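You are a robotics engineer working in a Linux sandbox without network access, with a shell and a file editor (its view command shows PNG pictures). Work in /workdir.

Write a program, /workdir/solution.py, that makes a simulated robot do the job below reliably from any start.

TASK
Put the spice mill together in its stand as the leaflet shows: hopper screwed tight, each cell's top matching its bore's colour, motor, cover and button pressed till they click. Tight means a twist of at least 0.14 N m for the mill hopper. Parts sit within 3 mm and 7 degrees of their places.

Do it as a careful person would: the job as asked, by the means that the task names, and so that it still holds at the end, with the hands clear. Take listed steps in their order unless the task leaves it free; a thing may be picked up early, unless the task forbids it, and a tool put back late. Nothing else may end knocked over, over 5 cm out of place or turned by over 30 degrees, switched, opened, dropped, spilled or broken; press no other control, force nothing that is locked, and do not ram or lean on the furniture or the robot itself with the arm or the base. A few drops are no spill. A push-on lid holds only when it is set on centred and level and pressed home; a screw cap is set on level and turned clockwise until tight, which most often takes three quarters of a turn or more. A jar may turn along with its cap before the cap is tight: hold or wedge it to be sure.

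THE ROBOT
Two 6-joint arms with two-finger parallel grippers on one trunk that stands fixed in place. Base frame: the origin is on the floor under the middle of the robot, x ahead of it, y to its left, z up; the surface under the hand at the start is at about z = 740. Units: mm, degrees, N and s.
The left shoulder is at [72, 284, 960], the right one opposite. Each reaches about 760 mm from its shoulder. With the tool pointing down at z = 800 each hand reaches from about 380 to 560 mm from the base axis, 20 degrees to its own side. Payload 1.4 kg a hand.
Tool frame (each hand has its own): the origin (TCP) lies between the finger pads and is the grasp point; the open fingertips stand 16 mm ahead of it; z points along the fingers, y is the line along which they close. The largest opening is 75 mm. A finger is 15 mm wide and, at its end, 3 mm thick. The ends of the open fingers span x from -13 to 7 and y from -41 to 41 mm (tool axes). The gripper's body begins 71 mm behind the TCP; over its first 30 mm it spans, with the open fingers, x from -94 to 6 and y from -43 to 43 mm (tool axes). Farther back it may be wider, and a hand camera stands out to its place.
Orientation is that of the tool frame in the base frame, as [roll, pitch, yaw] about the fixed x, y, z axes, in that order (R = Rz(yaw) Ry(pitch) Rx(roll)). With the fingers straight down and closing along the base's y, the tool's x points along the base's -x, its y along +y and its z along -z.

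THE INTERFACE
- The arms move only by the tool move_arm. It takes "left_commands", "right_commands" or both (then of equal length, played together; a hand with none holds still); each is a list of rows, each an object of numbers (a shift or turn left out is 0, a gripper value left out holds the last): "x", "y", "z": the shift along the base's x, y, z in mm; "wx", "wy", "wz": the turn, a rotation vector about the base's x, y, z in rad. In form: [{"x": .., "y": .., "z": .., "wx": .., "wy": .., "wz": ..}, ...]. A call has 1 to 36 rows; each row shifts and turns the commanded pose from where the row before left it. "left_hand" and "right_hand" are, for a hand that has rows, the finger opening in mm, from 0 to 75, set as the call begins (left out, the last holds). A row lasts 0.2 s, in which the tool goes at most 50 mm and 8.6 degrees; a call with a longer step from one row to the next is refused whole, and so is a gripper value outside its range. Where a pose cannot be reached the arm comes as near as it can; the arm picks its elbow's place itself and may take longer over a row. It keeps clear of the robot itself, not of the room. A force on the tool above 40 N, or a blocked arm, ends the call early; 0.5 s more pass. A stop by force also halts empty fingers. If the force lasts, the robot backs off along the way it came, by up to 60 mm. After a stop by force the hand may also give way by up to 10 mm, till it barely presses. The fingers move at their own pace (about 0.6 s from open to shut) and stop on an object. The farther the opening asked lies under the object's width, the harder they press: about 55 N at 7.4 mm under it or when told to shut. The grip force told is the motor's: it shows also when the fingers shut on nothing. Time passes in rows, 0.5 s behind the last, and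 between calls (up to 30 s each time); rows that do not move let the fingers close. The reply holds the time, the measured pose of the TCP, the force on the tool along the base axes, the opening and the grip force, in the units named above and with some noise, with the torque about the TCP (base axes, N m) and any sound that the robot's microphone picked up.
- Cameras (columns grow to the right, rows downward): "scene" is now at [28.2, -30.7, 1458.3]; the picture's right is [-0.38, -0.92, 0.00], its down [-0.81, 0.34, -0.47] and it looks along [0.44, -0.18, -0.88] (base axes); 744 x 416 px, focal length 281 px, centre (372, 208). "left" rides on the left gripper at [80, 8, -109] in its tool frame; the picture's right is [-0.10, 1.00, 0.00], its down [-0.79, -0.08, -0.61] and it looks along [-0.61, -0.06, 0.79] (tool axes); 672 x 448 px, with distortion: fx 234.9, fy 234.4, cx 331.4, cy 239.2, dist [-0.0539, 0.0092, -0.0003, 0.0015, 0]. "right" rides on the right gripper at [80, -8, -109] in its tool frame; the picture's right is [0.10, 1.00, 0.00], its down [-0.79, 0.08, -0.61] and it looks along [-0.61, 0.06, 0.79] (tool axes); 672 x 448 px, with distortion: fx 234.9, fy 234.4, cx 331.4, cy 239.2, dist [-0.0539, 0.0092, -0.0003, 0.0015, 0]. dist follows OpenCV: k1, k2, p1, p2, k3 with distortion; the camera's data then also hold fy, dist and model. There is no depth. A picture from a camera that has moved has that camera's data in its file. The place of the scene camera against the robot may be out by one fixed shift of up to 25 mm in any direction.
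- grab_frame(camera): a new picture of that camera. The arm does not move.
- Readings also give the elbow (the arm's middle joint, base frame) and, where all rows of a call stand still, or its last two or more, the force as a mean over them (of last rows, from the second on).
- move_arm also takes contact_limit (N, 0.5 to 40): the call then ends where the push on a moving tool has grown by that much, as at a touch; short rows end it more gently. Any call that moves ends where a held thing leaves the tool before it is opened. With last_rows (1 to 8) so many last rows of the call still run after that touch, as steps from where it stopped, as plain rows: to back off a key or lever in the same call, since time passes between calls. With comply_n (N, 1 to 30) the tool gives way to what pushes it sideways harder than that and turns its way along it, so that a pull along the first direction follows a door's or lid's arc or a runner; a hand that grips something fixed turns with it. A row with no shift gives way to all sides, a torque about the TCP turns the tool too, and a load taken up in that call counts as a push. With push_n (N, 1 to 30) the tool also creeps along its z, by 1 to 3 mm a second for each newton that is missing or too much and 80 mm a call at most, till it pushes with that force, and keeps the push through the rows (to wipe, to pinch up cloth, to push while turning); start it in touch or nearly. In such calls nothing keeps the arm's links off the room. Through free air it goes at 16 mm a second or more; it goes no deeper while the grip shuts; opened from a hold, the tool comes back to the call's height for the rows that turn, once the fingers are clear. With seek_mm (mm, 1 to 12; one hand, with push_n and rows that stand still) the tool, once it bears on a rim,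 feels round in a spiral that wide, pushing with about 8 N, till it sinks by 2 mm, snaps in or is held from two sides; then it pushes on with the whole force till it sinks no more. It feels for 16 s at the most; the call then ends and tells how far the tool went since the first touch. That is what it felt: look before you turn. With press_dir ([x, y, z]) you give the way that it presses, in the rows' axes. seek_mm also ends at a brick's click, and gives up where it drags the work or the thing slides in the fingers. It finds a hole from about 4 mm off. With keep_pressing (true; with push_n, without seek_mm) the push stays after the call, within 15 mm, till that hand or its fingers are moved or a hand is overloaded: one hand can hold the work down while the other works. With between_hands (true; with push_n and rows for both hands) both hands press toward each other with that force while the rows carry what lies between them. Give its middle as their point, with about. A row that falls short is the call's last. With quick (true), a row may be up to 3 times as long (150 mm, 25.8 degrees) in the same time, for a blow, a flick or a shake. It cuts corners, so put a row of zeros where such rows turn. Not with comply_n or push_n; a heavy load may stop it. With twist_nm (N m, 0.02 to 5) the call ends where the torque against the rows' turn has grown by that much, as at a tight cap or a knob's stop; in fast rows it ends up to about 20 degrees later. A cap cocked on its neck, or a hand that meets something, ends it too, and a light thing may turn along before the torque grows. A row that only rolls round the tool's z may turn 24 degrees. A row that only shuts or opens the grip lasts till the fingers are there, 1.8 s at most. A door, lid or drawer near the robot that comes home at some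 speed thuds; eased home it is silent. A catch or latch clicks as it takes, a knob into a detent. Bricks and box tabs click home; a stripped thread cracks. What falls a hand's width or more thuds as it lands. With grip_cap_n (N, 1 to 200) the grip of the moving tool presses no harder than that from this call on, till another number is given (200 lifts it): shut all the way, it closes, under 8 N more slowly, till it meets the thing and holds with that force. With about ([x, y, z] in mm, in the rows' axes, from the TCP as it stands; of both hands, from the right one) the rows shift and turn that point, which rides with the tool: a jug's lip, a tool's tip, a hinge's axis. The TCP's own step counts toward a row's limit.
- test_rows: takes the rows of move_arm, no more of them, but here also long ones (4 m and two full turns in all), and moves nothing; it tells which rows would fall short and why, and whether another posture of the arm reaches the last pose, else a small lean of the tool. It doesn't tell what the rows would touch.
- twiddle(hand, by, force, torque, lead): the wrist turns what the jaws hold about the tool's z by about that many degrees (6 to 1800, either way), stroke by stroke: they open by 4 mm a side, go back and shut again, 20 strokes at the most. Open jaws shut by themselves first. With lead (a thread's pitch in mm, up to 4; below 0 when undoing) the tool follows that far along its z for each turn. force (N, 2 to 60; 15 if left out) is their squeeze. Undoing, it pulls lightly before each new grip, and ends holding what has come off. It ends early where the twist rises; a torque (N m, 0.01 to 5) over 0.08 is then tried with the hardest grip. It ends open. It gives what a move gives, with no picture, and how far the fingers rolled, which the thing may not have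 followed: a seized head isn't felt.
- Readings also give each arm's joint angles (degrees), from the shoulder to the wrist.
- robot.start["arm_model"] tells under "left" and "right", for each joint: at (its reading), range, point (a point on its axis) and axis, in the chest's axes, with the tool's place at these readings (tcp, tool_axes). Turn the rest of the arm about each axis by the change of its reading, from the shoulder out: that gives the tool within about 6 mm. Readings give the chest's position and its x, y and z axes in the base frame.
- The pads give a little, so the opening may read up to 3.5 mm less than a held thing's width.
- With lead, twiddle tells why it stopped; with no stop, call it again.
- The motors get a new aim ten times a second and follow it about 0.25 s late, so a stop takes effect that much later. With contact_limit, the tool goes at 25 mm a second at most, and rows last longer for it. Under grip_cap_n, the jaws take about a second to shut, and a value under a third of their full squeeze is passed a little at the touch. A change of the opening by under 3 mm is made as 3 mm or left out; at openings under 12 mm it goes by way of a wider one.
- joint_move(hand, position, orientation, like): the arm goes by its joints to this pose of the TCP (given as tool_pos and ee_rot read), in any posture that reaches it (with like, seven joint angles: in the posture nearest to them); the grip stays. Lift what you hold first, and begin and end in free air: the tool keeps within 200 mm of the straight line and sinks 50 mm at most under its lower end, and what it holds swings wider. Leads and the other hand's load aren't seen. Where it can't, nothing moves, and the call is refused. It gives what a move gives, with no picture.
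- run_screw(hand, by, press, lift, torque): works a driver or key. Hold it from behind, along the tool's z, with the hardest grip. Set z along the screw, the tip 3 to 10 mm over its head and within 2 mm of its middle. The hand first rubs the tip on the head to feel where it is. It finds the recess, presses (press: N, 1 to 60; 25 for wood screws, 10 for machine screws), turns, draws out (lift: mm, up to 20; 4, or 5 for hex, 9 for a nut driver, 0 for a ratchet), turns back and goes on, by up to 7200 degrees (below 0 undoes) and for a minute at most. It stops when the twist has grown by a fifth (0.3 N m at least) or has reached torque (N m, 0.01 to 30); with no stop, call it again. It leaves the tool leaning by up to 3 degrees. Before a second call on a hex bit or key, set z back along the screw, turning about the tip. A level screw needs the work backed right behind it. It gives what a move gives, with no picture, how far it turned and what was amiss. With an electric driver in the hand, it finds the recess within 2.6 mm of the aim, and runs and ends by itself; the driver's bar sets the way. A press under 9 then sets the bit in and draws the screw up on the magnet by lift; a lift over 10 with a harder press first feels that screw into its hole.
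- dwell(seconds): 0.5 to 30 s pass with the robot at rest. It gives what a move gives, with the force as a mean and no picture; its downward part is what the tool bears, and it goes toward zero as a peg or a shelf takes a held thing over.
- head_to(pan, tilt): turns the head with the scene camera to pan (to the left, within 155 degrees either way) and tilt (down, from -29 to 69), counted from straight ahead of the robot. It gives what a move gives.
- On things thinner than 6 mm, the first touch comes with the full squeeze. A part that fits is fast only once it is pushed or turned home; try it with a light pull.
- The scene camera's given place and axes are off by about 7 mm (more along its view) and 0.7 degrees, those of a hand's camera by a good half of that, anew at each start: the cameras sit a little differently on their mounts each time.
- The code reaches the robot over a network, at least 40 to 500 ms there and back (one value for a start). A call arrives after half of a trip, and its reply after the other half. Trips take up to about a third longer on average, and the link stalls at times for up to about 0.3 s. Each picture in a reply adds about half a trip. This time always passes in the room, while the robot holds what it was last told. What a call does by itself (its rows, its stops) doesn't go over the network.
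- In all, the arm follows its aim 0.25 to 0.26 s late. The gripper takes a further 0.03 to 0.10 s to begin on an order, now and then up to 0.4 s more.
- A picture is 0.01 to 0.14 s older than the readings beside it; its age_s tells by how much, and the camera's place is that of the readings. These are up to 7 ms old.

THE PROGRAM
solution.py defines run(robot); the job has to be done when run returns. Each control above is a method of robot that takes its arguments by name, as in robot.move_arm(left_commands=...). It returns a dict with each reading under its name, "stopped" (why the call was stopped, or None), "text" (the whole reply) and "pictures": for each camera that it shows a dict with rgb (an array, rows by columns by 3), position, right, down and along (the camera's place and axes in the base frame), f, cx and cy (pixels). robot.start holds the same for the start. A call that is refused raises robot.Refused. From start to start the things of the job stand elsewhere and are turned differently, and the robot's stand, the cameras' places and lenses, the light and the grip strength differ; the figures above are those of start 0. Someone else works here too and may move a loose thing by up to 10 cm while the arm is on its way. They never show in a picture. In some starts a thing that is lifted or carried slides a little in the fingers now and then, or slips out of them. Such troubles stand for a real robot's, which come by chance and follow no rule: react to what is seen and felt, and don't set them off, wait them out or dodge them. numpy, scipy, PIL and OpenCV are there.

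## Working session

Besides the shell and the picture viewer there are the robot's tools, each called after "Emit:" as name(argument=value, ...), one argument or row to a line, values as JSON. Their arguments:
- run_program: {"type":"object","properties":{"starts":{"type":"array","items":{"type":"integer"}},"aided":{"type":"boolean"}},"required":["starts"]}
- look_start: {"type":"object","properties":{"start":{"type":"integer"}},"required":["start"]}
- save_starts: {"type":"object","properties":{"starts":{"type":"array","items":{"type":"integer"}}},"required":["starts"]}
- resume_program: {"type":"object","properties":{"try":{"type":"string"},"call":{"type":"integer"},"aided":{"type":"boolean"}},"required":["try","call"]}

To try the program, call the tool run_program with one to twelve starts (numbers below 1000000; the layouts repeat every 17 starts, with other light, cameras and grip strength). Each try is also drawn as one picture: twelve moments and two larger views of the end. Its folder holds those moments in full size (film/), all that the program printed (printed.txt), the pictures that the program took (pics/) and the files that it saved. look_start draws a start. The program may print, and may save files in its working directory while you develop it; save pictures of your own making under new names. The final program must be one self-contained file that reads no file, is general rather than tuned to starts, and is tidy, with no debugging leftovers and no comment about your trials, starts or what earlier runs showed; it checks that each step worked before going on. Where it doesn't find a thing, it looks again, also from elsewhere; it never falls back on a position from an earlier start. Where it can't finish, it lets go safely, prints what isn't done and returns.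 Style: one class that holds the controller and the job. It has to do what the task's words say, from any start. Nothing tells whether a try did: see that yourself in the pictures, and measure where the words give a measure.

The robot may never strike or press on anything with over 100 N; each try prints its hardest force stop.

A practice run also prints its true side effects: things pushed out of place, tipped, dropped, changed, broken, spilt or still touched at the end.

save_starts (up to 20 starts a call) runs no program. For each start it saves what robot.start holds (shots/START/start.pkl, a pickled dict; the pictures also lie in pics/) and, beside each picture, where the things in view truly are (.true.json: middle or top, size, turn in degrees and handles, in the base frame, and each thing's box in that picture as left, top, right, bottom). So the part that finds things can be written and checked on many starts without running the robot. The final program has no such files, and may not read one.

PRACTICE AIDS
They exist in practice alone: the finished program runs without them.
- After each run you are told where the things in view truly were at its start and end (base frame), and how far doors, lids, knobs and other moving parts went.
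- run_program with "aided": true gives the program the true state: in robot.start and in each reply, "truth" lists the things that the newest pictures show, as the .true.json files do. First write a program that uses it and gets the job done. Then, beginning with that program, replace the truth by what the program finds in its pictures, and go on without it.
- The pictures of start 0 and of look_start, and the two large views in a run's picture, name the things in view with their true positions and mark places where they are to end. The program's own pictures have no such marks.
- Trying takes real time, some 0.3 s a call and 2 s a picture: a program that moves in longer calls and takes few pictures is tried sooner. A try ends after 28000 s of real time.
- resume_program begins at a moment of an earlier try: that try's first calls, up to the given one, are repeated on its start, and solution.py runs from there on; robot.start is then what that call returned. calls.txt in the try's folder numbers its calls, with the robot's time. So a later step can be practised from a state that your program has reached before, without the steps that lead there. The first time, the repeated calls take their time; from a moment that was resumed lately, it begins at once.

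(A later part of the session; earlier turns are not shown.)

```bash
cd /workdir; cat src/e_job.py
```

```text
# ---------------------------------------------------------------- the job

STEPS = ("stand", "foot", "cone", "hopper", "motor", "cell0", "cell1", "cell2", "cell3", "cover", "button")
# Heights of a part's lower end over the table: where it ends, where it is let go, and where it enters.
SEAT = {"stand": 0, "foot": 8, "cone": 20, "hopper": 44, "motor": 77, "cell0": 105, "cell1": 105, "cell2": 101,
        "cell3": 101, "cover": 88, "button": 162}
LET_GO = {"foot": 8, "cone": 20, "hopper": 49, "motor": 78, "cell": 125, "cover": 89, "button": 164}
MOUTH = {"foot": 22, "cone": 52, "hopper": 52, "motor": 85, "cell": 135, "cover": 135, "button": 170}
PLAY = {"foot": 1.3, "cone": 1.3, "hopper": 0.9, "motor": 1.0, "cell": 0.7, "cover": 0.9, "button": 0.8}
BENEATH = {"foot": ["stand"], "cone": ["foot", "stand"], "hopper": ["foot", "cone", "stand"],
           "motor": ["hopper", "foot", "cone", "stand"], "cell": ["motor"], "cover": ["motor"], "button": ["cover"]}
LONG = ("cell", "cover")                        # these go from lying on the table straight to their seats
CLICKS = ("motor", "cover", "button")
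TIGHT = 0.22                                    # N m, with a margin over the twist that is asked
TRIES = 14                                      # how often a step is begun at most
DETOUR = 8                                      # the cost of setting a part aside and taking it anew

OTHER = {"left": "right", "right": "left"}
PARK = {hand: MIRROR[hand] @ pointing((130, -540, 1020), -75) @ MIRROR[hand] for hand in HANDS}
LOOKOUTS = [shift(*SHOULDER[:2]) @ turn(z=yaw) @ pointing((reach, 0, height), 0, pitch)
            for yaw, reach, height, pitch in ((25, 340, 990, 5), (55, 340, 990, 5), (-10, 340, 990, 5),
                                              (-40, 340, 990, 5), (40, 330, 900, -15), (-15, 280, 900, -15))]
STILL = {"x": 0.0}
DRIFT = np.diag([0] * 6 + [1.5, 1.5, 1.5, 0.3, 0.3, 0.3]) ** 2     # change of an arm's error over 100 mm
# How unsure the pose of a part is, in shift and turn.
SEEN = np.array([3, 3, 0.5, 0.3, 0.3, 3])
PUT_DOWN = np.array([5, 5, 0.5, 0.3, 0.3, 5])
SURVEYED = np.array([10, 10, 0.5, 0.3, 0.3, 10])
ASKEW = np.array([6, 6, 8, 10, 10, 5])
FALLEN = np.array([10, 10, 1, 3, 3, 12])
TUMBLED = np.array([8, 8, 4, 4, 4, 5])


def end_up(name):
    """Whether a part ends with its top up (1) or down (-1)."""
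    return -1 if name in ("cell2", "cell3") else 1


def by_reach(pose):
    """The hands, the one nearer to a pose first."""
    return HANDS if pose[1, 3] > 0 else HANDS[::-1]


def bearing(hand, point):
    return heading(point - apply(MIRROR[hand], SHOULDER))


class MillJob:
    """Builds the mill. A step that goes wrong raises RuntimeError and is tried again from what is then seen."""

    def __init__(self, robot):
        self.robot, self.state = robot, robot.start
        self.random = np.random.default_rng(0)
        self.error = {hand: np.zeros(12) for hand in HANDS}
        self.doubt = {hand: np.diag([0.5, 0.8, 0.8, 2, 1.3, 2, 4, 4, 5, 0.5, 0.5, 0.5]) ** 2 for hand in HANDS}
        self.last_look = {hand: self.read(hand) for hand in HANDS}
        self.load = dict.fromkeys(HANDS)
        self.told, self.mount = {}, {}
        for hand in HANDS:
            picture = robot.start["pictures"][hand]
            self.told[hand] = inv(self.read(hand)) @ camera_pose(picture)
            self.mount[hand] = calibrate(make_view(picture, self.told[hand]), self.gap(hand))[0]
        self.things, self.unsure, self.built, self.clicked = {}, {}, [], False
        self.lost, self.refuted, self.fallen, self.failures = dict.fromkeys(STEPS), [], set(), 0
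        self.scene_shift, self.sightings, self.fixes = np.zeros(3), {}, []
        self.scene = self.first_scene = None
        self.space, self.room = GRID[..., 2] - TABLE - 140, None

    # ------------------------------------------------------------ readings

    def listen(self, reply):
        self.clicked |= "snap" in (reply.get("heard") or "")
        return reply

    def picture(self, camera):
        return self.listen(self.robot.grab_frame(camera=camera))["pictures"][camera]

    def read(self, hand):
        return euler(self.state[hand + "_tool_pos"], self.state[hand + "_ee_rot"])

    def gap(self, hand):
        return self.state[hand + "_finger_gap"]

    def actual(self, hand, reading=None):
        """Where the tool truly is at a reading, as far as the pictures have told."""
        reading = self.read(hand) if reading is None else reading
        return moved(reading, error_map(hand, reading) @ self.error[hand])

    def reading(self, hand, tool):
        """What the arm has to read for the tool to be truly at a pose."""
        rough = moved(tool, -error_map(hand, tool) @ self.error[hand])
        return moved(tool, -error_map(hand, rough) @ self.error[hand])

    def held(self, hand):
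        return self.actual(hand) @ self.load[hand][1]

    # ------------------------------------------------------------ moving

    def play(self, hand, readings, rest=0, **options):
        """Lead the arm through these readings; tells why it was stopped, if it was."""
        steps = [offset(one, other) for one, other in zip([self.read(hand), *readings], readings)]
        rows = [dict(zip(("x", "y", "z", "wx", "wy", "wz"), np.r_[step[:3], np.radians(step[3:])].tolist()))
                for step in steps] + [STILL] * rest
        for first in range(0, len(rows), 36):
            self.state = self.listen(self.robot.move_arm(**{hand + "_commands": rows[first:first + 36]}, **options))
            stopped = self.state["stopped"]
            if self.load[hand]:
                if "left the tool" in (stopped or "") or self.gap(hand) < width(*self.load[hand]) - 4.5:
                    self.note_slip(hand)
            if stopped:
                return stopped
        return None

    def note_slip(self, hand):
        """The held part is gone: into its seat if it was over that, else to some place on the table."""
        name = self.load[hand][0]
        pose, self.load[hand] = self.held(hand), None
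        self.fallen.add(name)
        if self.over_stand(name, pose, 25):
            self.mount_part(name)
        else:
            self.lost[name] = middle(name, pose)
        raise RuntimeError(f"the {kind(name)} slipped out of the fingers")

    def straight(self, hand, start, goal, pace):
        """Readings on the straight way between two, pace mm apart at most."""
        step = offset(start, goal)
        bend = abs(joints_for(hand, goal) - joints_for(hand, start)).max()
        count = int(max(norm(step[:3]) / pace, norm(step[3:]) / 5, bend / 4)) + 1
        return [moved(start, step * share / count) for share in range(1, count + 1)]

    def line(self, hand, *tools, pace=15.0, rest=0, **options):
        """Move the tool straight to one pose after another."""
        corners = [self.read(hand)] + [self.reading(hand, tool) for tool in tools]
        readings = [pose for ends in zip(corners, corners[1:]) for pose in self.straight(hand, *ends, pace)]
        return self.play(hand, readings, rest, **options)

    def settle(self, hand, tool, within):
        """Repeat a small move till the tool has come to rest right over a pose."""
        for _ in range(5):
            if norm(offset(self.actual(hand), tool)[:2]) > within:
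                self.line(hand, tool)

    def grip(self, hand, gap):
        self.play(hand, [], 1, **{hand + "_hand": float(gap)})

    def lower(self, hand, depth, force=4.0):
        """Go straight down till a touch, by depth at most; tells how far the tool went."""
        start = self.read(hand)
        self.play(hand, self.straight(hand, start, shift(z=-depth) @ start, 1.5), 1, contact_limit=force)
        return start[2, 3] - self.read(hand)[2, 3]

    def clearance(self, hand, joints, carried, skip=()):
        """The least distance of an arm and the balls it carries from everything else, for a stack of joints."""
        centres, radii = arm_balls(hand, joints, carried)
        foreign = ndimage.map_coordinates(self.space, np.moveaxis(centres - GRID[0, 0, 0], -1, 0) / 10, order=1,
                                          mode="nearest")
        room = np.minimum(distance_to_body(centres), foreign)
        for name, pose in self.things.items():
            if name not in skip:
                room = np.minimum(room, distance_to(name, pose, centres))
        other = OTHER[hand]
        spots, sizes = arm_balls(other, joints_for(other, self.actual(other))[None],
                                 hand_balls(self.gap(other), self.load[other]))
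        box = centres.min((0, 1)) - 150, centres.max((0, 1)) + 150
        for spot, size in zip(spots[0], sizes):
            if (box[0] < spot).all() and (spot < box[1]).all():
                room = np.minimum(room, norm(centres - spot, axis=-1) - size - 10)
        return (room - radii).min(1)

    def route(self, hand, tool):
        """Joint angles, in small steps, that lead the arm through free air to a pose; None if no way is found."""
        ends = joints_for(hand, np.array([self.actual(hand), tool]))
        carried = hand_balls(self.gap(hand), self.load[hand])
        tight = self.clearance(hand, ends, carried) - 2

        def fill(corners, degrees):
            return np.vstack([np.linspace(one, other, int(abs(other - one).max() / degrees) + 2)[1:]
                              for one, other in zip(corners, corners[1:])])

        def margin(corners):
            path = fill(corners, 2.5)
            away = abs(path[:, None] - ends).max(2)
            return (self.clearance(hand, path, carried) - np.minimum((tight + 0.7 * away).min(1), 30)).min()

        routes = [ends]
        for _ in range(400):
            shares = np.sort(self.random.uniform(-0.1, 1.1, self.random.integers(1, 3)))[:, None]
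            raised = self.random.normal([0, -1, 0.4, 0.3, 0, 0], [0.4, 0.6, 0.8, 0.8, 0.5, 0.5], (len(shares), 6))
            via = ends[0] + shares * (ends[1] - ends[0]) + raised * self.random.uniform(5, 40)
            routes.append([ends[0], *np.clip(via, LOWEST + 15, HIGHEST - 15), ends[1]])
        routes.sort(key=lambda corners: norm(np.diff(corners, axis=0), axis=1).sum())
        return next((fill(corners, 0.5) for corners in routes if tight[1] >= -2 and margin(corners) >= 0), None)

    def follow(self, hand, path, rest=0, **options):
        """Move the arm along a route."""
        poses, readings, last = self.reading(hand, tool_at(hand, path)), [self.read(hand)], path[0]
        for joints, pose in zip(path[:-1], poses):
            step = offset(readings[-1], pose)
            if norm(step[:3]) > 32 or norm(step[3:]) > 6.5 or abs(joints - last).max() > 5.5:
                readings.append(pose)
                last = joints
        stopped = self.play(hand, readings[1:] + [poses[-1]], rest, **options)
        if stopped or norm(offset(self.read(hand), poses[-1])[:3]) > 40:
            raise RuntimeError(f"the {hand} arm did not get where it was sent")

    def travel(self, hand, tool, rest=0, **options):
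        """Take the arm through free air to a pose; where there is no way, raise it a little for the next attempt."""
        path = self.route(hand, tool)
        if path is None:
            if self.actual(hand)[2, 3] < PARK[hand][2, 3] - 30:
                self.line(hand, shift(z=40) @ self.actual(hand), pace=6, contact_limit=10)
            raise RuntimeError(f"no free way for the {hand} arm")
        self.follow(hand, path, rest, **options)

    def park(self, hand):
        if norm(self.read(hand)[:3, 3] - PARK[hand][:3, 3]) > 50:
            self.travel(hand, PARK[hand], **({} if self.load[hand] else {hand + "_hand": 75.0}))

    # ------------------------------------------------------------ looking over the table

    def with_part(self, name):
        """A part and all that stands on it."""
        return self.built if name in self.built else [name]

    def group(self, name):
        return [(kind(other), inv(self.things[name]) @ self.things[other] if other != name else np.eye(4))
                for other in self.with_part(name)]

    def put(self, name, pose, doubt):
        """Note where a part, with all that stands on it, has been found."""
        for other, (_, place) in zip(self.with_part(name), self.group(name)):
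            self.things[other], self.unsure[other] = pose @ place, doubt
        self.lost.pop(name, None)
        self.sightings.pop(name, None)

    def lose(self, name):
        """Note that a part is not where it was thought to be."""
        self.lost[name] = middle(name, self.things[name])
        self.sightings.pop(name, None)
        if name not in self.built:
            del self.things[name]

    def refute(self, name):
        """Note that a part is not where it seemed to be, so that this place is doubted from now on."""
        self.refuted.append((kind(name), self.things[name]))
        self.lose(name)

    def rough(self, name):
        """Whether a part's pose is known only from afar."""
        return self.unsure[name][0] >= SURVEYED[0]

    def mount_part(self, name):
        """Note that a part has been let go over its seat."""
        self.things[name] = self.seat(name, SEAT[name] if kind(name) == "cell" else LET_GO[name])
        self.unsure[name] = self.unsure["stand"]
        self.fallen.discard(name)
        self.built.append(name)

    def over_stand(self, name, pose, within=45):
        return bool(self.built) and norm((middle(name, pose) - self.things["stand"][:3, 3])[:2]) < within

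    def cover(self, view, name, margin):
        """The pixels of a part and of all that stands on it."""
        return np.any([silhouette(view, other, self.things[other], margin) for other in self.with_part(name)], 0)

    def candidates(self, view, difference, name):
        """Poses in which a view may show a part, with their merits."""
        part, group = kind(name), self.group(name)
        if name not in self.lost:
            pose = self.things[name]
            return [rated(view, group, score, frame(way) @ pose)
                    for score, way in likeness(view, difference, [(part, pose)], 12)[:1]]
        last, scene = self.lost[name], self.scene_view(self.scene)
        usual = attitudes("motor" if len(group) > 4 else part)
        hits = search(view, difference, group, usual)
        if last is not None and name not in self.built:
            hits += [(merit - 0.1 * (name not in self.fallen), pose)
                     for merit, pose in search(view, difference, group, upset(part))]

        def objection(pose):
            centre = middle(part, pose)
            doubt = sum(0.02 + 0.14 * (angle(pose[:3, 2], other[:3, 2]) < 30) for what, other in self.refuted
                        if what == part and norm(centre - middle(part, other)) < 30)
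            if last is None:
                return doubt
            pixels = self.scene.novelty[silhouette(scene, part, pose, 1)]
            novelty = max(pixels.sum() / max(pixels.size, 1), -1 if name in self.fallen else 0)
< truncated lines 291-728 >
...        moves = np.array([frame(spots[index]) @ turn(z=self.random.uniform(0, 360)) for index in chosen])
            usable = slack(hand, moves @ tool) > 8
            chosen, moves, pose = chosen[usable], moves[usable], shift(z=TABLE) @ tool @ place
            if not usable.any():
                continue
            cost = (10 * (part == "cell"), 1 if part in LONG else 8, 30)[attitude(pose, sign)]
            cost += (np.maximum(90 - room[chosen], 0) / 40) ** 2
            cost += norm(moves[:, :2, 3] - self.actual(hand)[:2, 3], axis=1) / 300
            cost += self.strain(hand, moves @ tool, opening(name, place), lifts=[shift(z=45) @ moves @ tool])
            if lying(pose):
                again = grasp(name, settled(name, pose), grip_height(name, pose, sign), heading(sign * pose[:3, 2]),
                              -40 if part in ("foot", "hopper") else -30)
                again = moves @ shift(z=-TABLE) @ again
                cost += np.minimum(np.min([self.strain(taker, again, OPENING[part], lifts=[backed(again, 70)])
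                                           + 0.5 * (taker != hand) for taker in HANDS], 0), 20)
            if cost.min() < least:
                best, least = moves[cost.argmin()] @ tool, cost.min()
        if best is None:
            raise RuntimeError(f"no place to set the {part} down")
        self.set_down(hand, best)

    def fetch(self, name, target):
        """Get a part into a hand so that it can go to a target; gives the hand and its pose there."""
        for _ in range(4):
            if name in self.lost:
                self.find(name)
            hand = next((hand for hand, load in self.load.items() if load), None) or self.take(name, target)
            self.park(OTHER[hand])
            tools, costs = self.placings(hand, name, self.load[hand][1], target)
            if costs.min() < DETOUR + 3:
                return hand, tools[costs.argmin()]
            self.set_aside(hand)
        raise RuntimeError(f"the {kind(name)} can't be held as it has to be")

    def aligned(self, hand, pose):
        """The tool pose nearest to the present one that brings the held part to a pose, in any spin."""
        name, held = self.load[hand][0], self.held(hand)
        end = lower_end(name, held)
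        return moved(self.actual(hand), np.r_[lower_end(name, pose) - end, swing(held[:3, 2], pose[:3, 2])], end)

    def hover(self, hand, height):
        """Bring the held part over its seat, with its lower end at a height."""
        now, tool = self.actual(hand), self.aligned(hand, self.seat(self.load[hand][0], height))
        rise = tool[2, 3] - now[2, 3]
        if abs(rise) > 4:
            self.line(hand, shift(z=rise) @ now if rise > 0 else shift(z=-rise) @ tool, tool, pace=5)
        else:
            self.line(hand, tool, pace=5)
        self.settle(hand, tool, 0.5)

    def insert(self, name):
        """Set a part on its seat; gives the hands whose cameras then look at it."""
        part = kind(name)
        hand, tool = self.fetch(name, self.seat(name, LET_GO[part]))
        self.travel(hand, shift(z=self.top() + 25 - LET_GO[part]) @ tool, 3)
        view = self.view(hand)
        self.expect(hand, view, BENEATH[part])
        self.check_load(hand, view)
        height = max(self.top(), MOUTH[part]) + 6
        self.hover(hand, height)
        eyes, saw = [hand], []
        for attempt in range(12):
            if attempt == 6 or attempt < 3 and OTHER[hand] not in saw:
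                if self.watch(OTHER[hand], lower_end(name, self.seat(name, MOUTH[part])), self.actual(hand)[:3, 1]):
                    eyes = [OTHER[hand], hand]
            saw = self.compare(hand, eyes)
            mouth = self.seat(name, MOUTH[part])
            miss = lower_end(name, self.held(hand)) - lower_end(name, mouth)
            tilt = angle(self.held(hand)[:3, 2], mouth[:3, 2])
            sure = saw == eyes or attempt > 1
            if sure and miss[2] < 9 and norm(miss[:2]) < PLAY[part] + 0.07 * attempt and tilt < 2.5:
                needed = MOUTH[part] + miss[2] - LET_GO[part]
                if self.sink(hand, needed, 0 if part == "cell" else 4) > needed - min(3, (needed - miss[2]) / 2):
                    break
            if self.clicked:
                break
            if norm(miss[:2]) < 2.5:
                height = MOUTH[part] + 4
            self.hover(hand, height)
        else:
            self.hover(hand, self.top() + 25)
            self.set_aside(hand)
            self.fallen.add(name)
            self.unsure[name] = SURVEYED
            raise RuntimeError(f"the {part} does not go into its seat")
        self.mount_part(name)
        self.let_go(hand, self.things[name])
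        return eyes

    def sink(self, hand, depth, beyond):
        """Lower the held part by a depth, and on till a touch by up to beyond; tells how far it went."""
        gone = 0
        for _ in range(4):
            step = self.lower(hand, depth + beyond - gone)
            gone += step
            if gone > depth - 2 or step < 1.5:
                break
        return gone

    def standing_out(self, hand, name):
        """Look at a part on the stack: how far it stands above its place, or None if it is not seen in line."""
        view = self.view(hand)
        self.expect(hand, view, [other for other in self.built if other != name])
        found = fit_seated(view, kind(name), self.things[name], self.bodies([name]))
        if found is None:
            return None
        if name == "motor":
            self.things[name] = self.things[name] @ turn(z=heading((inv(self.things[name]) @ found)[:3, 0]))
        return (lower_end(name, found) - lower_end(name, self.seat(name, SEAT[name])))[2]

    def inspect(self, name, eyes, allowed):
        """Look at a part on the stack with these hands, then from new places, till it is seen low enough."""
        heights = []
        for index, hand in enumerate([*eyes, *by_reach(self.things["stand"])]):
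            if index >= len(eyes):
                self.park(OTHER[hand])
                if kind(name) == "cell":
                    self.watch(hand, middle(name, self.things[name]) + [0, 0, 20], slant=5)
                else:
                    self.watch(hand, middle(name, self.things[name]))
            proud = self.standing_out(hand, name)
            if proud is not None and proud < allowed:
                return proud
            heights += [] if proud is None else [proud]
        return min(heights, default=np.inf)

    def check_seat(self, name, eyes):
        """Make sure that a part that was let go sits in its seat; else it counts as loose again."""
        cell = kind(name) == "cell"
        allowed = 2.5 + (0 if cell else LET_GO[name] - SEAT[name]) + 2 * (name in CLICKS)
        proud = self.inspect(name, eyes, allowed)
        if cell and allowed <= proud < np.inf:
            proud = self.inspect(name, [self.press(name, proud, 18)], allowed)
        if proud < allowed:
            return
        self.built.remove(name)
        self.fallen.add(name)
        self.unsure[name], hand = ASKEW, by_reach(self.things["stand"])[1]
        if cell or not self.locate(hand, self.view(hand), [name]):
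            self.lose(name)
        raise RuntimeError(f"the {kind(name)} does not sit in its seat")

    # ------------------------------------------------------------ fastening

    def press(self, name, proud, force):
        """Press a part down with the fingertips, harder and harder till it clicks; gives the hand."""
        for hand in HANDS:
            if norm(self.read(hand)[:2, 3] - self.things["stand"][:2, 3]) < 250:
                self.park(hand)

        def poses(hand, above):
            spot = lower_end(name, self.seat(name, SEAT[name] + proud + BULK[kind(name)] + above))
            return np.array([pointing(spot, bearing(hand, spot), pitch) @ shift(z=-16) for pitch in range(2, 23, 4)])

        costs = {hand: self.strain(hand, poses(hand, 0), 0, self.built, [poses(hand, 25)]) + np.arange(6) ** 2 / 3
                 for hand in HANDS}
        hand = min(by_reach(self.things["stand"]), key=lambda hand: costs[hand].min())
        choice = costs[hand].argmin()
        self.travel(hand, poses(hand, 25)[choice], 3)
        self.expect(hand, self.view(hand), self.built)
        self.line(hand, poses(hand, 14)[choice], rest=2, **{hand + "_hand": 22.0 if name == "cover" else 0.0})
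        self.line(hand, poses(hand, 5)[choice], rest=1)
        self.lower(hand, 11 + proud)
        for push in range(6, force + 1, 6):
            if not self.clicked:
                self.play(hand, [], 5 + 3 * min(self.failures, 3), push_n=push, press_dir=[0, 0, -1])
        self.play(hand, [], 3, push_n=1, press_dir=[0, 0, -1])
        self.line(hand, shift(z=40) @ self.actual(hand), pace=6)
        self.line(hand, self.actual(hand), rest=3, **{hand + "_hand": 75.0})
        return hand

    def snap(self, name):
        """Press a part till it clicks."""
        if not self.clicked:
            self.press(name, LET_GO[name] - SEAT[name], 30)
        if not self.clicked:
            raise RuntimeError(f"the {name} did not click")
        self.things[name] = shift(z=SEAT[name] - LET_GO[name]) @ self.things[name]

    def over_hopper(self, hand, yaw, height=76):
        spot = self.things["foot"][:3, 3] + [0, 0, height - SEAT["foot"]]
        return pointing(spot, bearing(hand, spot) + yaw)

    def stroke(self, hand, way, push):
        """Give the hopper half a turn, clockwise (way 1) or back (-1); tells whether it came tight."""
        self.line(hand, self.over_hopper(hand, 90 * way), pace=6, rest=1)
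        self.line(hand, self.over_hopper(hand, 90 * way), rest=1)
        self.grip(hand, 0)
        if abs(self.gap(hand) + 1 - WIDTH["hopper"]) > 3:
            self.grip(hand, 75)
            self.line(hand, shift(z=55) @ self.actual(hand))
            raise RuntimeError("the fingers did not close on the hopper")
        turns = [self.reading(hand, self.over_hopper(hand, way * (90 - 7.5 * row))) for row in range(25)]
        turns = [frame(self.read(hand)[:3, 3] - turns[0][:3, 3]) @ pose for pose in turns[1:]]
        tight = "torque grew" in (self.play(hand, turns, push_n=push, twist_nm=TIGHT if way > 0 else 1) or "")
        if tight and way > 0:
            self.play(hand, [self.read(hand) @ turn(z=2 * row) for row in range(1, 6)], 3, push_n=16)
        self.play(hand, [], 4, push_n=1)
        self.grip(hand, 72)
        if not tight:
            self.line(hand, self.over_hopper(hand, 0))
        return tight

    def screw(self, way):
        """Screw the hopper tight (way 1) or loose (-1), pressing it down so that the foot does not turn along."""
        for hand in HANDS:
            self.park(hand)
        hand = min(by_reach(self.things["stand"]), key=lambda hand: self.strain(
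            hand, np.array([self.over_hopper(hand, yaw) for yaw in (-90, -45, 0, 45, 90)]), 75, self.built).max())
        self.travel(hand, self.over_hopper(hand, 0, 130), 3)
        self.expect(hand, self.view(hand), ["stand", "foot"])
        self.line(hand, self.over_hopper(hand, 90 * way, 125), self.over_hopper(hand, 90 * way, 100), rest=1)
        tight = any(self.stroke(hand, way, push) for push in ([12] * 5 + [18] * 4 if way > 0 else [18, 8, 4]))
        self.line(hand, shift(z=55) @ self.actual(hand), rest=1)
        return tight

    def tighten(self):
        """Screw the hopper home; if it jams before that, undo it for a new start."""
        if not self.screw(1):
            raise RuntimeError("the hopper does not come tight")
        self.things["hopper"] = self.seat("hopper", SEAT["hopper"])
        if self.inspect("hopper", [], 2.5) >= 2.5:
            self.screw(-1)
            raise RuntimeError("the hopper jams before it is home")

    # ------------------------------------------------------------ the steps

    def align_scene(self):
        """Learn from the stand where the scene camera truly is, unless the stand is moved between the looks."""
        sighting, seen = self.sightings.pop("stand"), self.things["stand"]
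        self.unsure["stand"] = SURVEYED * [2.2, 2.2, 1, 1, 1, 1]
        near = self.study("stand", by_reach(seen)[0])
        measured, self.things["stand"] = self.things["stand"], seen
        self.survey("stand")
        if "stand" in self.lost or norm(self.things["stand"] - seen) > 5:
            raise RuntimeError("the stand has been moved")
        self.things["stand"], self.sightings["stand"] = measured, sighting
        if near:
            self.correct_scene("stand")

    def place_stand(self):
        """Bring the stand to where both arms can work on it, and have each arm's camera measure it."""
        if "stand" in self.sightings:
            self.align_scene()
        elif self.rough("stand"):
            self.study("stand", by_reach(self.things["stand"])[0])
        target = self.work_place()
        if target is not None:
            hand, tool = self.fetch("stand", target)
            self.set_down(hand, tool)
            self.expect(hand, self.view(hand), ["stand"])
        for hand in HANDS:
            self.study("stand", hand)
        self.fallen.discard("stand")
        self.built.append("stand")

    def do(self, name):
        """One step of the leaflet, from wherever an earlier attempt has left it."""
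        if "stand" in self.lost:
            self.find("stand")
        elif name not in [*self.lost, *self.built] and not any(self.load.values()):
            self.survey(name)
        if name == "stand":
            self.place_stand()
            return
        self.check_seat(name, [] if name in self.built else self.insert(name))
        if name == "hopper":
            self.tighten()
        elif name in CLICKS:
            self.snap(name)

    def withdraw(self):
        """Put down what is still held and take both arms out of the way."""
        for hand in HANDS:
            if self.load[hand] and self.failures < TRIES // 2:
                self.set_aside(hand)
            elif self.load[hand]:
                self.lower(hand, self.actual(hand)[2, 3] - TABLE)
                self.let_go(hand, self.held(hand))
        for hand in HANDS:
            self.park(hand)

    def attempt(self, action, *arguments):
        """Begin an action again and again till it works; tells whether it did."""
        for failures in range(TRIES):
            self.failures = failures
            try:
                action(*arguments)
                return True
            except (RuntimeError, ValueError, self.robot.Refused) as trouble:
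                print(f"Trouble: {trouble}.")
        return False

    def run(self):
        for index, name in enumerate(STEPS):
            if not self.attempt(self.do, name):
                print("Not done:", ", ".join(STEPS[index:]))
                break
        else:
            print("The mill is put together.")
        self.attempt(self.withdraw)
```

```bash
cd /workdir; sed -n 288,520p src/e_job.py
```

```text
                return doubt
            pixels = self.scene.novelty[silhouette(scene, part, pose, 1)]
            novelty = max(pixels.sum() / max(pixels.size, 1), -1 if name in self.fallen else 0)
            return doubt + max(norm((centre - last)[:2]) - 150, 0) / 5000 - 0.18 * novelty

        return [(merit - objection(pose), pose) for merit, pose in hits]

    def detect(self, view, difference, names, leniency=0.0):
        """Search a view for parts, the likeliest first; the view turns blind where they are found."""
        hits, known = [], {}
        for name in names:
            key = kind(name) if name in self.lost and self.lost[name] is None else name
            known[key] = known[key] if key in known else self.candidates(view, difference, name)
            hits += [(merit, name, pose) for merit, pose in known[key] if merit > MERIT[kind(name)] - leniency]
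        missing = list(names)
        for _, name, pose in sorted(hits, key=lambda hit: -hit[0]):
            mask = silhouette(view, name, pose, 1)
            if name in missing and mask.any() and view.blind[mask].mean() < 0.45:
                missing.remove(name)
                self.put(name, pose, FALLEN if name in self.fallen else SURVEYED)
                view.blind[self.cover(view, name, 1)] = 1
                if not view.lens.any():
                    self.sightings[name] = view.eye - self.scene_shift, unit(middle(name, pose) - view.eye)
        for name in missing:
            if name not in self.lost:
                self.lose(name)

    def scene_view(self, scene):
        return make_view(scene.picture, frame(self.scene_shift) @ camera_pose(scene.picture))

    def survey(self, wanted):
        """With the arms out of the way, find the parts on the table and chart what else stands there."""
        for hand in HANDS:
            self.park(hand)
        scene = SimpleNamespace(picture=self.picture("scene"), clutter=False)
        view, earlier, first = self.scene_view(scene), self.scene or scene, self.first_scene or scene
        scene.difference, scene.free = contrast(view)
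        changed = changes(self.scene_view(first), view)
        scene.novelty = 1.0 * (changed & ~scene.free) - (first.clutter & ~changed)
        self.scene, self.first_scene = scene, first
        changed = changes(self.scene_view(earlier), view)
        stirred = []
        for name, pose in self.things.items():
            mask = silhouette(view, name, pose, 1)
            if name in self.built or self.over_stand(name, pose) or changed[mask].sum() <= 0.08 * mask.sum():
                view.blind[mask] |= "stand" not in self.lost or name not in self.built
            else:
                stirred.append(name)
        self.detect(view, scene.difference, stirred, 0.08)
        self.detect(view, scene.difference, [name for name, last in self.lost.items()
                                             if last is None or name == wanted or name in stirred])
        if wanted in self.lost:
            self.detect(view, scene.difference, [wanted], 0.1)
        self.redraw()
        scene.clutter = ~scene.free

    def redraw(self):
        """Chart all that the last survey showed and that is not known to be a part of the mill."""
        view = self.scene_view(self.scene)
        for name, pose in self.things.items():
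            if name not in self.lost and not (name in self.fallen and self.rough(name)):
                self.scene.free |= silhouette(view, name, pose, 3)
        self.space, self.room = chart(view, self.scene.difference, self.scene.free)

    def correct_scene(self, name):
        """Use a part that a hand has just measured to learn where the scene camera truly is."""
        eye, ray = self.sightings.pop(name)
        self.fixes.append((np.eye(3) - np.outer(ray, ray), middle(name, self.things[name]) - eye))
        for _ in range(3):
            weights = [1 / (1 + (norm(across @ (way - self.scene_shift)) / 12) ** 2) for across, way in self.fixes]
            self.scene_shift = np.linalg.solve(
                0.01 * np.eye(3) + sum(weight * across for weight, (across, _) in zip(weights, self.fixes)),
                sum(weight * across @ way for weight, (across, way) in zip(weights, self.fixes)))
        for other, (eye, ray) in self.sightings.items():
            start, centre = eye + self.scene_shift, middle(other, self.things[other])
            way = start + ray * (centre[2] - start[2]) / ray[2] - centre
            for member in self.with_part(other):
                self.things[member] = frame(way) @ self.things[member]
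        self.redraw()

    def scan(self, view, name):
        """Search a hand camera's view for a lost part."""
        view = halved(view)
        difference = contrast(view)[0]
        for other, pose in self.things.items():
            if other not in self.lost and sees(view, middle(other, pose)):
                view.blind[silhouette(view, other, pose, 1)] = 1
        self.detect(view, difference, [name], 0.01 * min(self.failures, 8))

    def find(self, name):
        """Look for a part that is not where it was: from the head, then with the hands from several places."""
        self.survey(name)
        last = self.lost.get(name)
        stations = [(hand, shift(*self.random.uniform(-30, 30, 2)) @ MIRROR[hand] @ tool @ MIRROR[hand])
                    for tool in LOOKOUTS for hand in HANDS]
        if last is not None:
            stations.sort(key=lambda station: norm(apply(station[1], [-100, 0, 200]) - last))
        for hand, tool in stations:
            if name in self.lost:
                self.park(OTHER[hand])
                if np.isfinite(self.strain(hand, tool[None], 75)[0]):
                    self.travel(hand, tool, 4)
                    self.scan(self.view(hand), name)
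        if name in self.lost:
            self.lost[name] = np.array([450.0, 0, TABLE]) if last is None else last
            raise RuntimeError(f"the {kind(name)} is nowhere to be seen")
        self.redraw()

    # ------------------------------------------------------------ measuring with a hand's camera

    def view(self, hand):
        picture = self.picture(hand)
        reading = camera_pose(picture) @ inv(self.told[hand])
        gone = offset(self.last_look[hand], reading)
        self.doubt[hand] = self.doubt[hand] + DRIFT * min(0.15 + norm(gone[:3]) / 100 + norm(gone[3:]) / 30, 2)
        self.last_look[hand] = reading
        view = make_view(picture, self.actual(hand, reading) @ self.mount[hand])
        for which, tool, margin in ((hand, self.actual(hand, reading), 2), (OTHER[hand], self.actual(OTHER[hand]), 5)):
            for corners in (finger(self.gap(which), -1), finger(self.gap(which), 1), PALM):
                if which == hand or sees(view, apply(tool, corners)).any():
                    hide(view, apply(tool, corners), margin)
        return view

    def bodies(self, but=()):
        """All parts that could hide something in a view."""
        poses = {**self.things, **{load[0]: self.held(hand) for hand, load in self.load.items() if load}}
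        return [(kind(name), pose) for name, pose in poses.items() if name not in but]

    def locate(self, hand, view, names):
        """Find parts that stand together; corrects both their place and the arm's error. Tells whether it did."""
        if names[0] in self.fallen - {"stand"}:
            spread = np.diag(np.maximum(self.unsure[names[0]], [6, 6, 4, 2, 2, 5])) ** 2.0
            pose = other_attitude(view, kind(names[0]), self.things[names[0]], spread, self.bodies(names))
            if pose is not None:
                self.things[names[0]], self.unsure[names[0]] = pose, TUMBLED
        guess = self.things[names[0]]
        group = [(kind(name), inv(guess) @ self.things[name]) for name in names]
        pivot = np.mean([middle(name, self.things[name]) for name in names], 0)
        lever = np.eye(6)
        lever[:3, 3:] = np.radians(np.cross(pivot - self.last_look[hand][:3, 3], np.eye(3)))
        effect = -lever @ error_map(hand, self.last_look[hand])
        spread = effect @ self.doubt[hand] @ effect.T + np.diag(self.unsure[names[0]]) ** 2
        part, least, others = group[0][0], MATCH, self.bodies(names)
        if names[0] in self.built:
            pose, match, left, start = *fit(view, group, guess, spread, others), guess
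        else:
            flips = lying(guess) and names[0] not in self.fallen
            pose, match, left, start = fit_loose(view, part, guess, spread, others, self.rough(names[0]), flips)
            least += 0.16 if part in ("cell", "button", "motor") else 0.1 if names[0] in self.fallen else 0.04
        if match < least:
            return False
        local = frame(apply(inv(start), pivot))
        gain = self.doubt[hand] @ effect.T @ inv(spread)
        self.error[hand] = self.error[hand] + gain @ offset(start @ local, pose @ local)
        self.doubt[hand] = self.doubt[hand] - gain @ (spread - left) @ gain.T
        camera = self.actual(hand, self.last_look[hand]) @ self.mount[hand]
        change = camera @ inv(view.pose) @ pose @ inv(guess)
        together = self.with_part(names[0])
        for name in together:
            self.things[name] = change @ self.things[name]
            self.unsure[name] = SEEN if norm(pivot - view.eye) < 300 else SURVEYED
        view.pose, view.eye = camera, camera[:3, 3]
        if together[0] in self.sightings:
            self.correct_scene(together[0])
        return True

    def expect(self, hand, view, names):
        """Locate parts; if they are not about where they were, search the view, and else count them as lost."""
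        if self.locate(hand, view, names):
            return
        name = self.with_part(names[0])[0]
        if not self.rough(names[0]):
            self.unsure[names[0]] = FALLEN if name in self.fallen else SURVEYED
            if self.locate(hand, view, names):
                return
        self.refute(name)
        if name not in self.built:
            self.scan(view, name)
            if name not in self.lost:
                if self.locate(hand, view, names):
                    return
                self.refute(name)
        raise RuntimeError(f"the {kind(name)} is not where it seemed to be")

    def study(self, name, hand):
        """Measure a part from close by with a hand's camera; tells whether that gets there."""
        self.park(OTHER[hand])
        pose = self.things[name]
        if name == "button" and lying(pose):
            near = self.watch(hand, middle(name, pose), pose[:3, 2], slant=-20)
        else:
            near = self.watch(hand, middle(name, pose), slant=32 if name == "stand" else 15)
        if near:
            self.expect(hand, self.view(hand), self.with_part(name))
            self.redraw()
        return near

    def fit_held(self, view, name, guess, doubts, axes=np.eye(3)):
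        """The pose and match of a held part within a narrow doubt, or within a wide one if that is clearly better."""
        axes = np.kron(np.eye(2), axes)
        narrow, wide = (fit(view, [(kind(name), np.eye(4))], guess, axes @ np.diag(doubt) ** 2 @ axes.T,
                            self.bodies([name]))[:2] for doubt in doubts)
        return wide if wide[1] > narrow[1] + 0.1 else narrow

    def check_load(self, hand, view):
        """Measure how the held part sits in the fingers."""
        name, place = self.load[hand]
        tool = view.pose @ inv(self.mount[hand])
        doubts = [1.5, 0.7, 1.5, 0.5, 0.5, 0.5], [5, 0.7, 5, 1, 5, 1]
        pose, match = self.fit_held(view, name, tool @ place, doubts, tool[:3, :3])
        if match >= MATCH:
            self.load[hand] = name, inv(tool) @ pose

    def compare(self, hand, eyes):
        """Measure the held part against its seat with these hands' cameras, its own last; gives those that saw it."""
        name = self.load[hand][0]
        beneath = BENEATH[kind(name)]
        before = self.things[beneath[0]]
        guess, weights, sums, saw = self.held(hand), np.zeros((6, 6)), np.zeros(6), []
        for eye in eyes:
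            view = self.view(eye)
            if eye == hand:
                self.expect(hand, view, beneath)
            elif not self.locate(eye, view, beneath):
                continue
            change = self.things[beneath[0]] @ inv(before)
            start = self.held(hand) if eye == hand else change @ guess
            doubt = np.array([2, 2, 2, 1, 1, 1] if eye == hand else [3, 3, 3, 2, 2, 2])
            pose, match = self.fit_held(view, name, start, (doubt * [1, 1, 0.4, 1, 1, 1], doubt))
            if match >= 0.7 * MATCH:
                saw.append(eye)
                pose, ray = inv(change) @ pose, unit(lower_end(name, pose) - view.eye)
                weight = np.diag([1, 1, 1, 0.05, 0.05, 0.05]) + np.kron(np.diag([-0.99, 1]), np.outer(ray, ray))
```

```bash
cd /workdir; sed -n 520,735p src/e_job.py
```

```text
                weight = np.diag([1, 1, 1, 0.05, 0.05, 0.05]) + np.kron(np.diag([-0.99, 1]), np.outer(ray, ray))
                weights += weight
                sums += weight @ np.r_[lower_end(name, pose) - lower_end(name, guess), swing(guess[:3, 2], pose[:3, 2])]
        step = np.linalg.solve(weights + np.diag([0.03] * 3 + [0.2] * 3), sums)
        pose = self.things[beneath[0]] @ inv(before) @ moved(guess, step, lower_end(name, guess))
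        self.load[hand] = name, inv(self.actual(hand)) @ pose
        return saw

    # ------------------------------------------------------------ choosing poses

    def seat(self, name, height):
        """The pose of a part on the axis of its seat, with its lower end at a height over the table."""
        under = BENEATH[kind(name)][0]
        across = BORES[int(name[-1])] if kind(name) == "cell" else (0, 0)
        pose = self.things[under] @ shift(*across, height - SEAT[under])
        return pose if end_up(name) > 0 else pose @ shift(z=HEIGHT["cell"]) @ turn(x=180)

    def top(self):
        """The height of the stack over the table."""
        return max(SEAT[name] + HEIGHT[kind(name)] for name in self.built)

    def whim(self, count):
        """Random costs that grow with each failure, so that a step is not tried the same way again."""
        return self.random.uniform(0, 0.2 + min(self.failures, 4), count)

    def strain(self, hand, tools, gap, skip=(), lifts=(), wanted=12, leeway=0):
        """What speaks against each tool pose and the lifted ones, with open fingers; infinite if it can't be taken."""
        cost = (joints_for(hand, tools)[:, 5] / 150) ** 2
        worst = np.zeros(len(tools))
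        for poses in (tools, *lifts):
            joints = joints_for(hand, self.reading(hand, poses))
            spare = np.minimum(joints - LOWEST, HIGHEST - joints).min(1)
            extra = (np.maximum(15 - spare, 0) / 8) ** 2 + (np.maximum(55 - joints[:, 2], 0) / 20) ** 2
            worst = np.maximum(worst, np.where(spare > 3, extra, np.inf))
        cost += worst
        worst = np.zeros(len(tools))
        for poses, apart, least in [(tools, gap, 0.5 - leeway)] + [(poses, 75, 0.5) for poses in lifts]:
            left = np.isfinite(cost + worst)
            if left.any():
                room = self.clearance(hand, joints_for(hand, poses[left]), hand_balls(apart), skip)
                extra = np.where(room > least, (np.maximum(wanted - room, 0) / 8) ** 2, np.inf)
                worst[left] = np.maximum(worst[left], extra)
        return cost + worst

    def placings(self, hand, name, place, target):
        """Tool poses that put a part, held as place, on a target in any turn about the vertical, and their costs."""
        centre = frame(middle(name, target))
        tools = np.array([centre @ turn(z=yaw) @ inv(centre) @ target @ inv(place) for yaw in range(0, 360, 10)])
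        pitch = np.degrees(np.arctan2(-tools[0, 2, 0], -tools[0, 2, 2]))
        if by_ends(place) or not -8 < pitch < 76:
            return tools, np.full(len(tools), np.inf)
        rise = 40 if name == "stand" else self.top() + 25 - LET_GO[kind(name)]
        cost = self.strain(hand, tools, WIDTH[kind(name)] + 6, [name], [shift(z=rise) @ tools])
        return tools, cost + ((pitch - 40) / 35) ** 2 + self.whim(len(tools))

    def choose(self, name, target, hands, tools, costs):
        """The hand and the one of these grasps by which a part is best taken to a target, or None."""
        pose, sign = self.things[name], end_up(name)
        skip = [other for other in self.things
                if other == name or on_rest(name, pose) and on_rest(other, self.things[other])]
        gap, costs = opening(name, inv(tools[0]) @ pose), costs + self.whim(len(costs))
        options, best, least = [], None, np.inf
        for hand in hands:
            cost = costs + self.strain(hand, tools, gap, skip, [backed(tools, 70)], leeway=3 * min(self.failures, 3))
            options += [(cost[index], hand, index) for index in np.flatnonzero(np.isfinite(cost))]
        for cost, hand, index in sorted(options)[:150]:
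            if cost < least:
                place, now = inv(tools[index]) @ pose, attitude(pose, sign)
                stuck = now > (kind(name) in LONG) and all(attitude(tool @ place, sign) >= now
                                                           for tool in landings(name, place))
                cost += min(self.placings(hand, name, place, target)[1].min(), DETOUR + 8 * stuck)
                if cost < least:
                    best, least = (hand, tools[index]), cost
        return best

    def plan(self, name, target, hands=HANDS):
        """The hand and grasp by which a part is best taken to a target."""
        pose = self.things[name]
        slide = self.random.uniform(-6, 6) * min(self.failures, 3) if on_rest(name, pose) else 0
        best = self.choose(name, target, hands, *grasps(name, pose, end_up(name), slide))
        if not best and lying(pose) and name not in ("cone", "cover") and not on_rest(name, pose):
            best = self.choose(name, target, hands, *end_grasps(name, pose))
        if not best:
            if not self.study(name, by_reach(pose)[0]):
                self.refute(name)
            raise RuntimeError(f"no way to grasp the {kind(name)}")
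        return best

    def free_spots(self, skip=()):
        """Points on the table before the robot, and the room round each."""
        spots, room = GRID[14:46:2, ::2, 0].reshape(-1, 3), self.room[14:46:2, ::2].ravel()
        for name, pose in self.things.items():
            if name not in skip:
                room = np.minimum(room, distance_to(name, pose, spots + [0, 0, 10]))
        return spots, room

    def work_place(self):
        """Where both arms work best on the stand, clear of the lanes in which a hand takes the long parts.

        Gives its pose there, or None if it is well where it is.
        """
        spots, room = self.free_spots(["stand"])
        near, far = np.sort([norm(spots - apply(MIRROR[hand], SHOULDER), axis=1) ** 2 - (SHOULDER[2] - TABLE) ** 2
                             for hand in HANDS], 0) ** 0.5
        cost = ((near - 360) / 30) ** 2 + (np.maximum(far - 430, 0) / 60) ** 2 + (np.maximum(130 - room, 0) / 35) ** 2
        cost += (np.maximum(330 - spots[:, 0], 0) / 25) ** 2 + 100 * (room < 68)
        lanes = [norm((middle(name, pose) + reach * pose[:3, 2] - spots)[:, :2], axis=1)
                 for name, pose in self.things.items() if kind(name) in LONG for reach in range(-80, 81, 40)]
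        cost += ((90 - np.min(lanes, 0, initial=90)) / 12) ** 2
        if "stand" in self.things:
            if cost[norm(spots - self.things["stand"][:3, 3], axis=1).argmin()] < cost.min() + 1.5:
                return None
        return frame(spots[cost.argmin()])

    def watch(self, hand, point, along=None, slant=32):
        """Take a hand's camera to a new place close to a point, if given along a direction; tells whether it could."""
        ways = np.array([(yaw, pitch, distance) for yaw in range(0, 360, 10) for pitch in range(-10, 51, 10)
                         for distance in (70, 90, 120, 160)])
        tools = np.array([pointing(point, yaw, pitch) @ frame(distance * unit(self.mount[hand][:3, 3]))
                          for yaw, pitch, distance in ways])
        eyes = (tools @ self.mount[hand])[:, :3, 3]
        cost = self.strain(hand, tools, 75, wanted=32) + ((ways[:, 1] - slant) / 20) ** 2 + ways[:, 2] / 35
        cost += 5 * (norm(eyes - (self.actual(hand) @ self.mount[hand])[:3, 3], axis=1) < 60)
        cost += self.whim(len(cost)) * (self.failures > 0)
        if along is not None:
            cost += 8 * np.sin(np.radians(ways[:, 0] - heading(along))) ** 2
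        around = [(kind(name), pose) for name, pose in self.things.items()
                  if norm((middle(name, pose) - point)[:2]) > 30]
        cost += 10 * (cast(around, point, unit(eyes - point))[0] < norm(eyes - point, axis=1))
        for _ in range(4):
            index = cost.argmin()
            path = self.route(hand, tools[index]) if np.isfinite(cost[index]) else None
            if path is not None:
                self.follow(hand, path, 3, **{hand + "_hand": 75.0})
                return True
            cost[norm(eyes - eyes[index], axis=1) < 50] = np.inf
        return False

    # ------------------------------------------------------------ handling

    def take(self, name, target):
        """Pick a part up, if possible so that it can go on to the target; gives the hand."""
        part = kind(name)
        for _ in range((name in self.fallen and self.rough(name)) * (1 + (part == "button"))):
            if not any(self.study(name, hand) for hand in by_reach(self.things[name])):
                self.refute(name)
                raise RuntimeError(f"the {part} is out of reach")
        hand, tool = self.plan(name, target)
        self.park(OTHER[hand])
        self.travel(hand, backed(tool, 70), 3, **{hand + "_hand": 75.0})
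        self.expect(hand, self.view(hand), [name])
        better = self.plan(name, target, [hand])[1]
        if norm(offset(tool, better)[3:]) > 15 or norm(offset(tool, better)[:3]) > 15:
            self.travel(hand, backed(better, 70))
        place = inv(better) @ self.things[name]
        self.line(hand, backed(better, 40), rest=3, **{hand + "_hand": opening(name, place)})
        self.expect(hand, self.view(hand), [name])
        tool = self.things[name] @ inv(place)
        if abs(offset(better, tool)).max() > 12:
            raise RuntimeError(f"the {part} is not quite where it seemed to be")
        self.line(hand, backed(tool, 22), rest=1)
        self.line(hand, tool, pace=3, rest=1, contact_limit=12)
        miss = offset(self.actual(hand), tool)[:3]
        if norm(miss) < 6:
            self.settle(hand, shift(z=max(-miss[2], 0)) @ tool, 1.3)
            self.grip(hand, 0)
        if norm(miss) >= 6 or not -3.5 < self.gap(hand) - width(name, place) < 1.5 + 4 * (part == "motor"):
            self.grip(hand, opening(name, place))
            self.line(hand, backed(tool, 70))
            self.unsure[name] = SURVEYED
            raise RuntimeError(f"the fingers did not close on the {part}")
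        pose, self.clicked = self.things.pop(name), False
        self.load[hand] = name, squeezed(name, inv(self.actual(hand)) @ pose)
        rise = self.top() + 10 - LET_GO[part] if self.over_stand(name, pose) else 15
        self.line(hand, shift(z=rise) @ self.actual(hand), pace=6)
        self.line(hand, backed(self.actual(hand), 45), rest=3)
        self.check_load(hand, self.view(hand))
        return hand

    def let_go(self, hand, pose):
        """Open the fingers and draw back from the part, which stays at a pose."""
        name, place = self.load[hand]
        self.things[name], self.load[hand] = pose, None
        self.unsure[name] = PUT_DOWN
        self.grip(hand, min(width(name, place) + (8 if kind(name) == "cell" else 18), 75))
        self.line(hand, backed(self.actual(hand), 20), pace=6)
        self.line(hand, backed(self.actual(hand), 50), rest=3, **{hand + "_hand": 75.0})

    def set_down(self, hand, tool):
        """Put the held part on the table, where the tool is at a pose."""
        name = self.load[hand][0]
        self.travel(hand, shift(z=40) @ tool)
        self.line(hand, shift(z=8) @ tool, rest=1)
        for _ in range(3):
            self.lower(hand, self.actual(hand)[2, 3] - tool[2, 3] + 7)
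            if self.actual(hand)[2, 3] < tool[2, 3] + 4:
                break
        self.let_go(hand, settled(name, self.held(hand)))

    def set_aside(self, hand):
        """Put the held part on a free spot, as nearly upright as can be, from which it can be taken further."""
        name, place = self.load[hand]
        part, sign = kind(name), end_up(name)
        spots, room = self.free_spots()
        roomy = np.flatnonzero(room > min(max(HEIGHT[part] / 2, RADIUS[part]) + 20, room.max() - 10))
        best, least = None, np.inf
        for tool in landings(name, place):
            chosen = self.random.choice(roomy, 1500)
            moves = np.array([frame(spots[index]) @ turn(z=self.random.uniform(0, 360)) for index in chosen])
            usable = slack(hand, moves @ tool) > 8
            chosen, moves, pose = chosen[usable], moves[usable], shift(z=TABLE) @ tool @ place
            if not usable.any():
                continue
            cost = (10 * (part == "cell"), 1 if part in LONG else 8, 30)[attitude(pose, sign)]
            cost += (np.maximum(90 - room[chosen], 0) / 40) ** 2
            cost += norm(moves[:, :2, 3] - self.actual(hand)[:2, 3], axis=1) / 300
```

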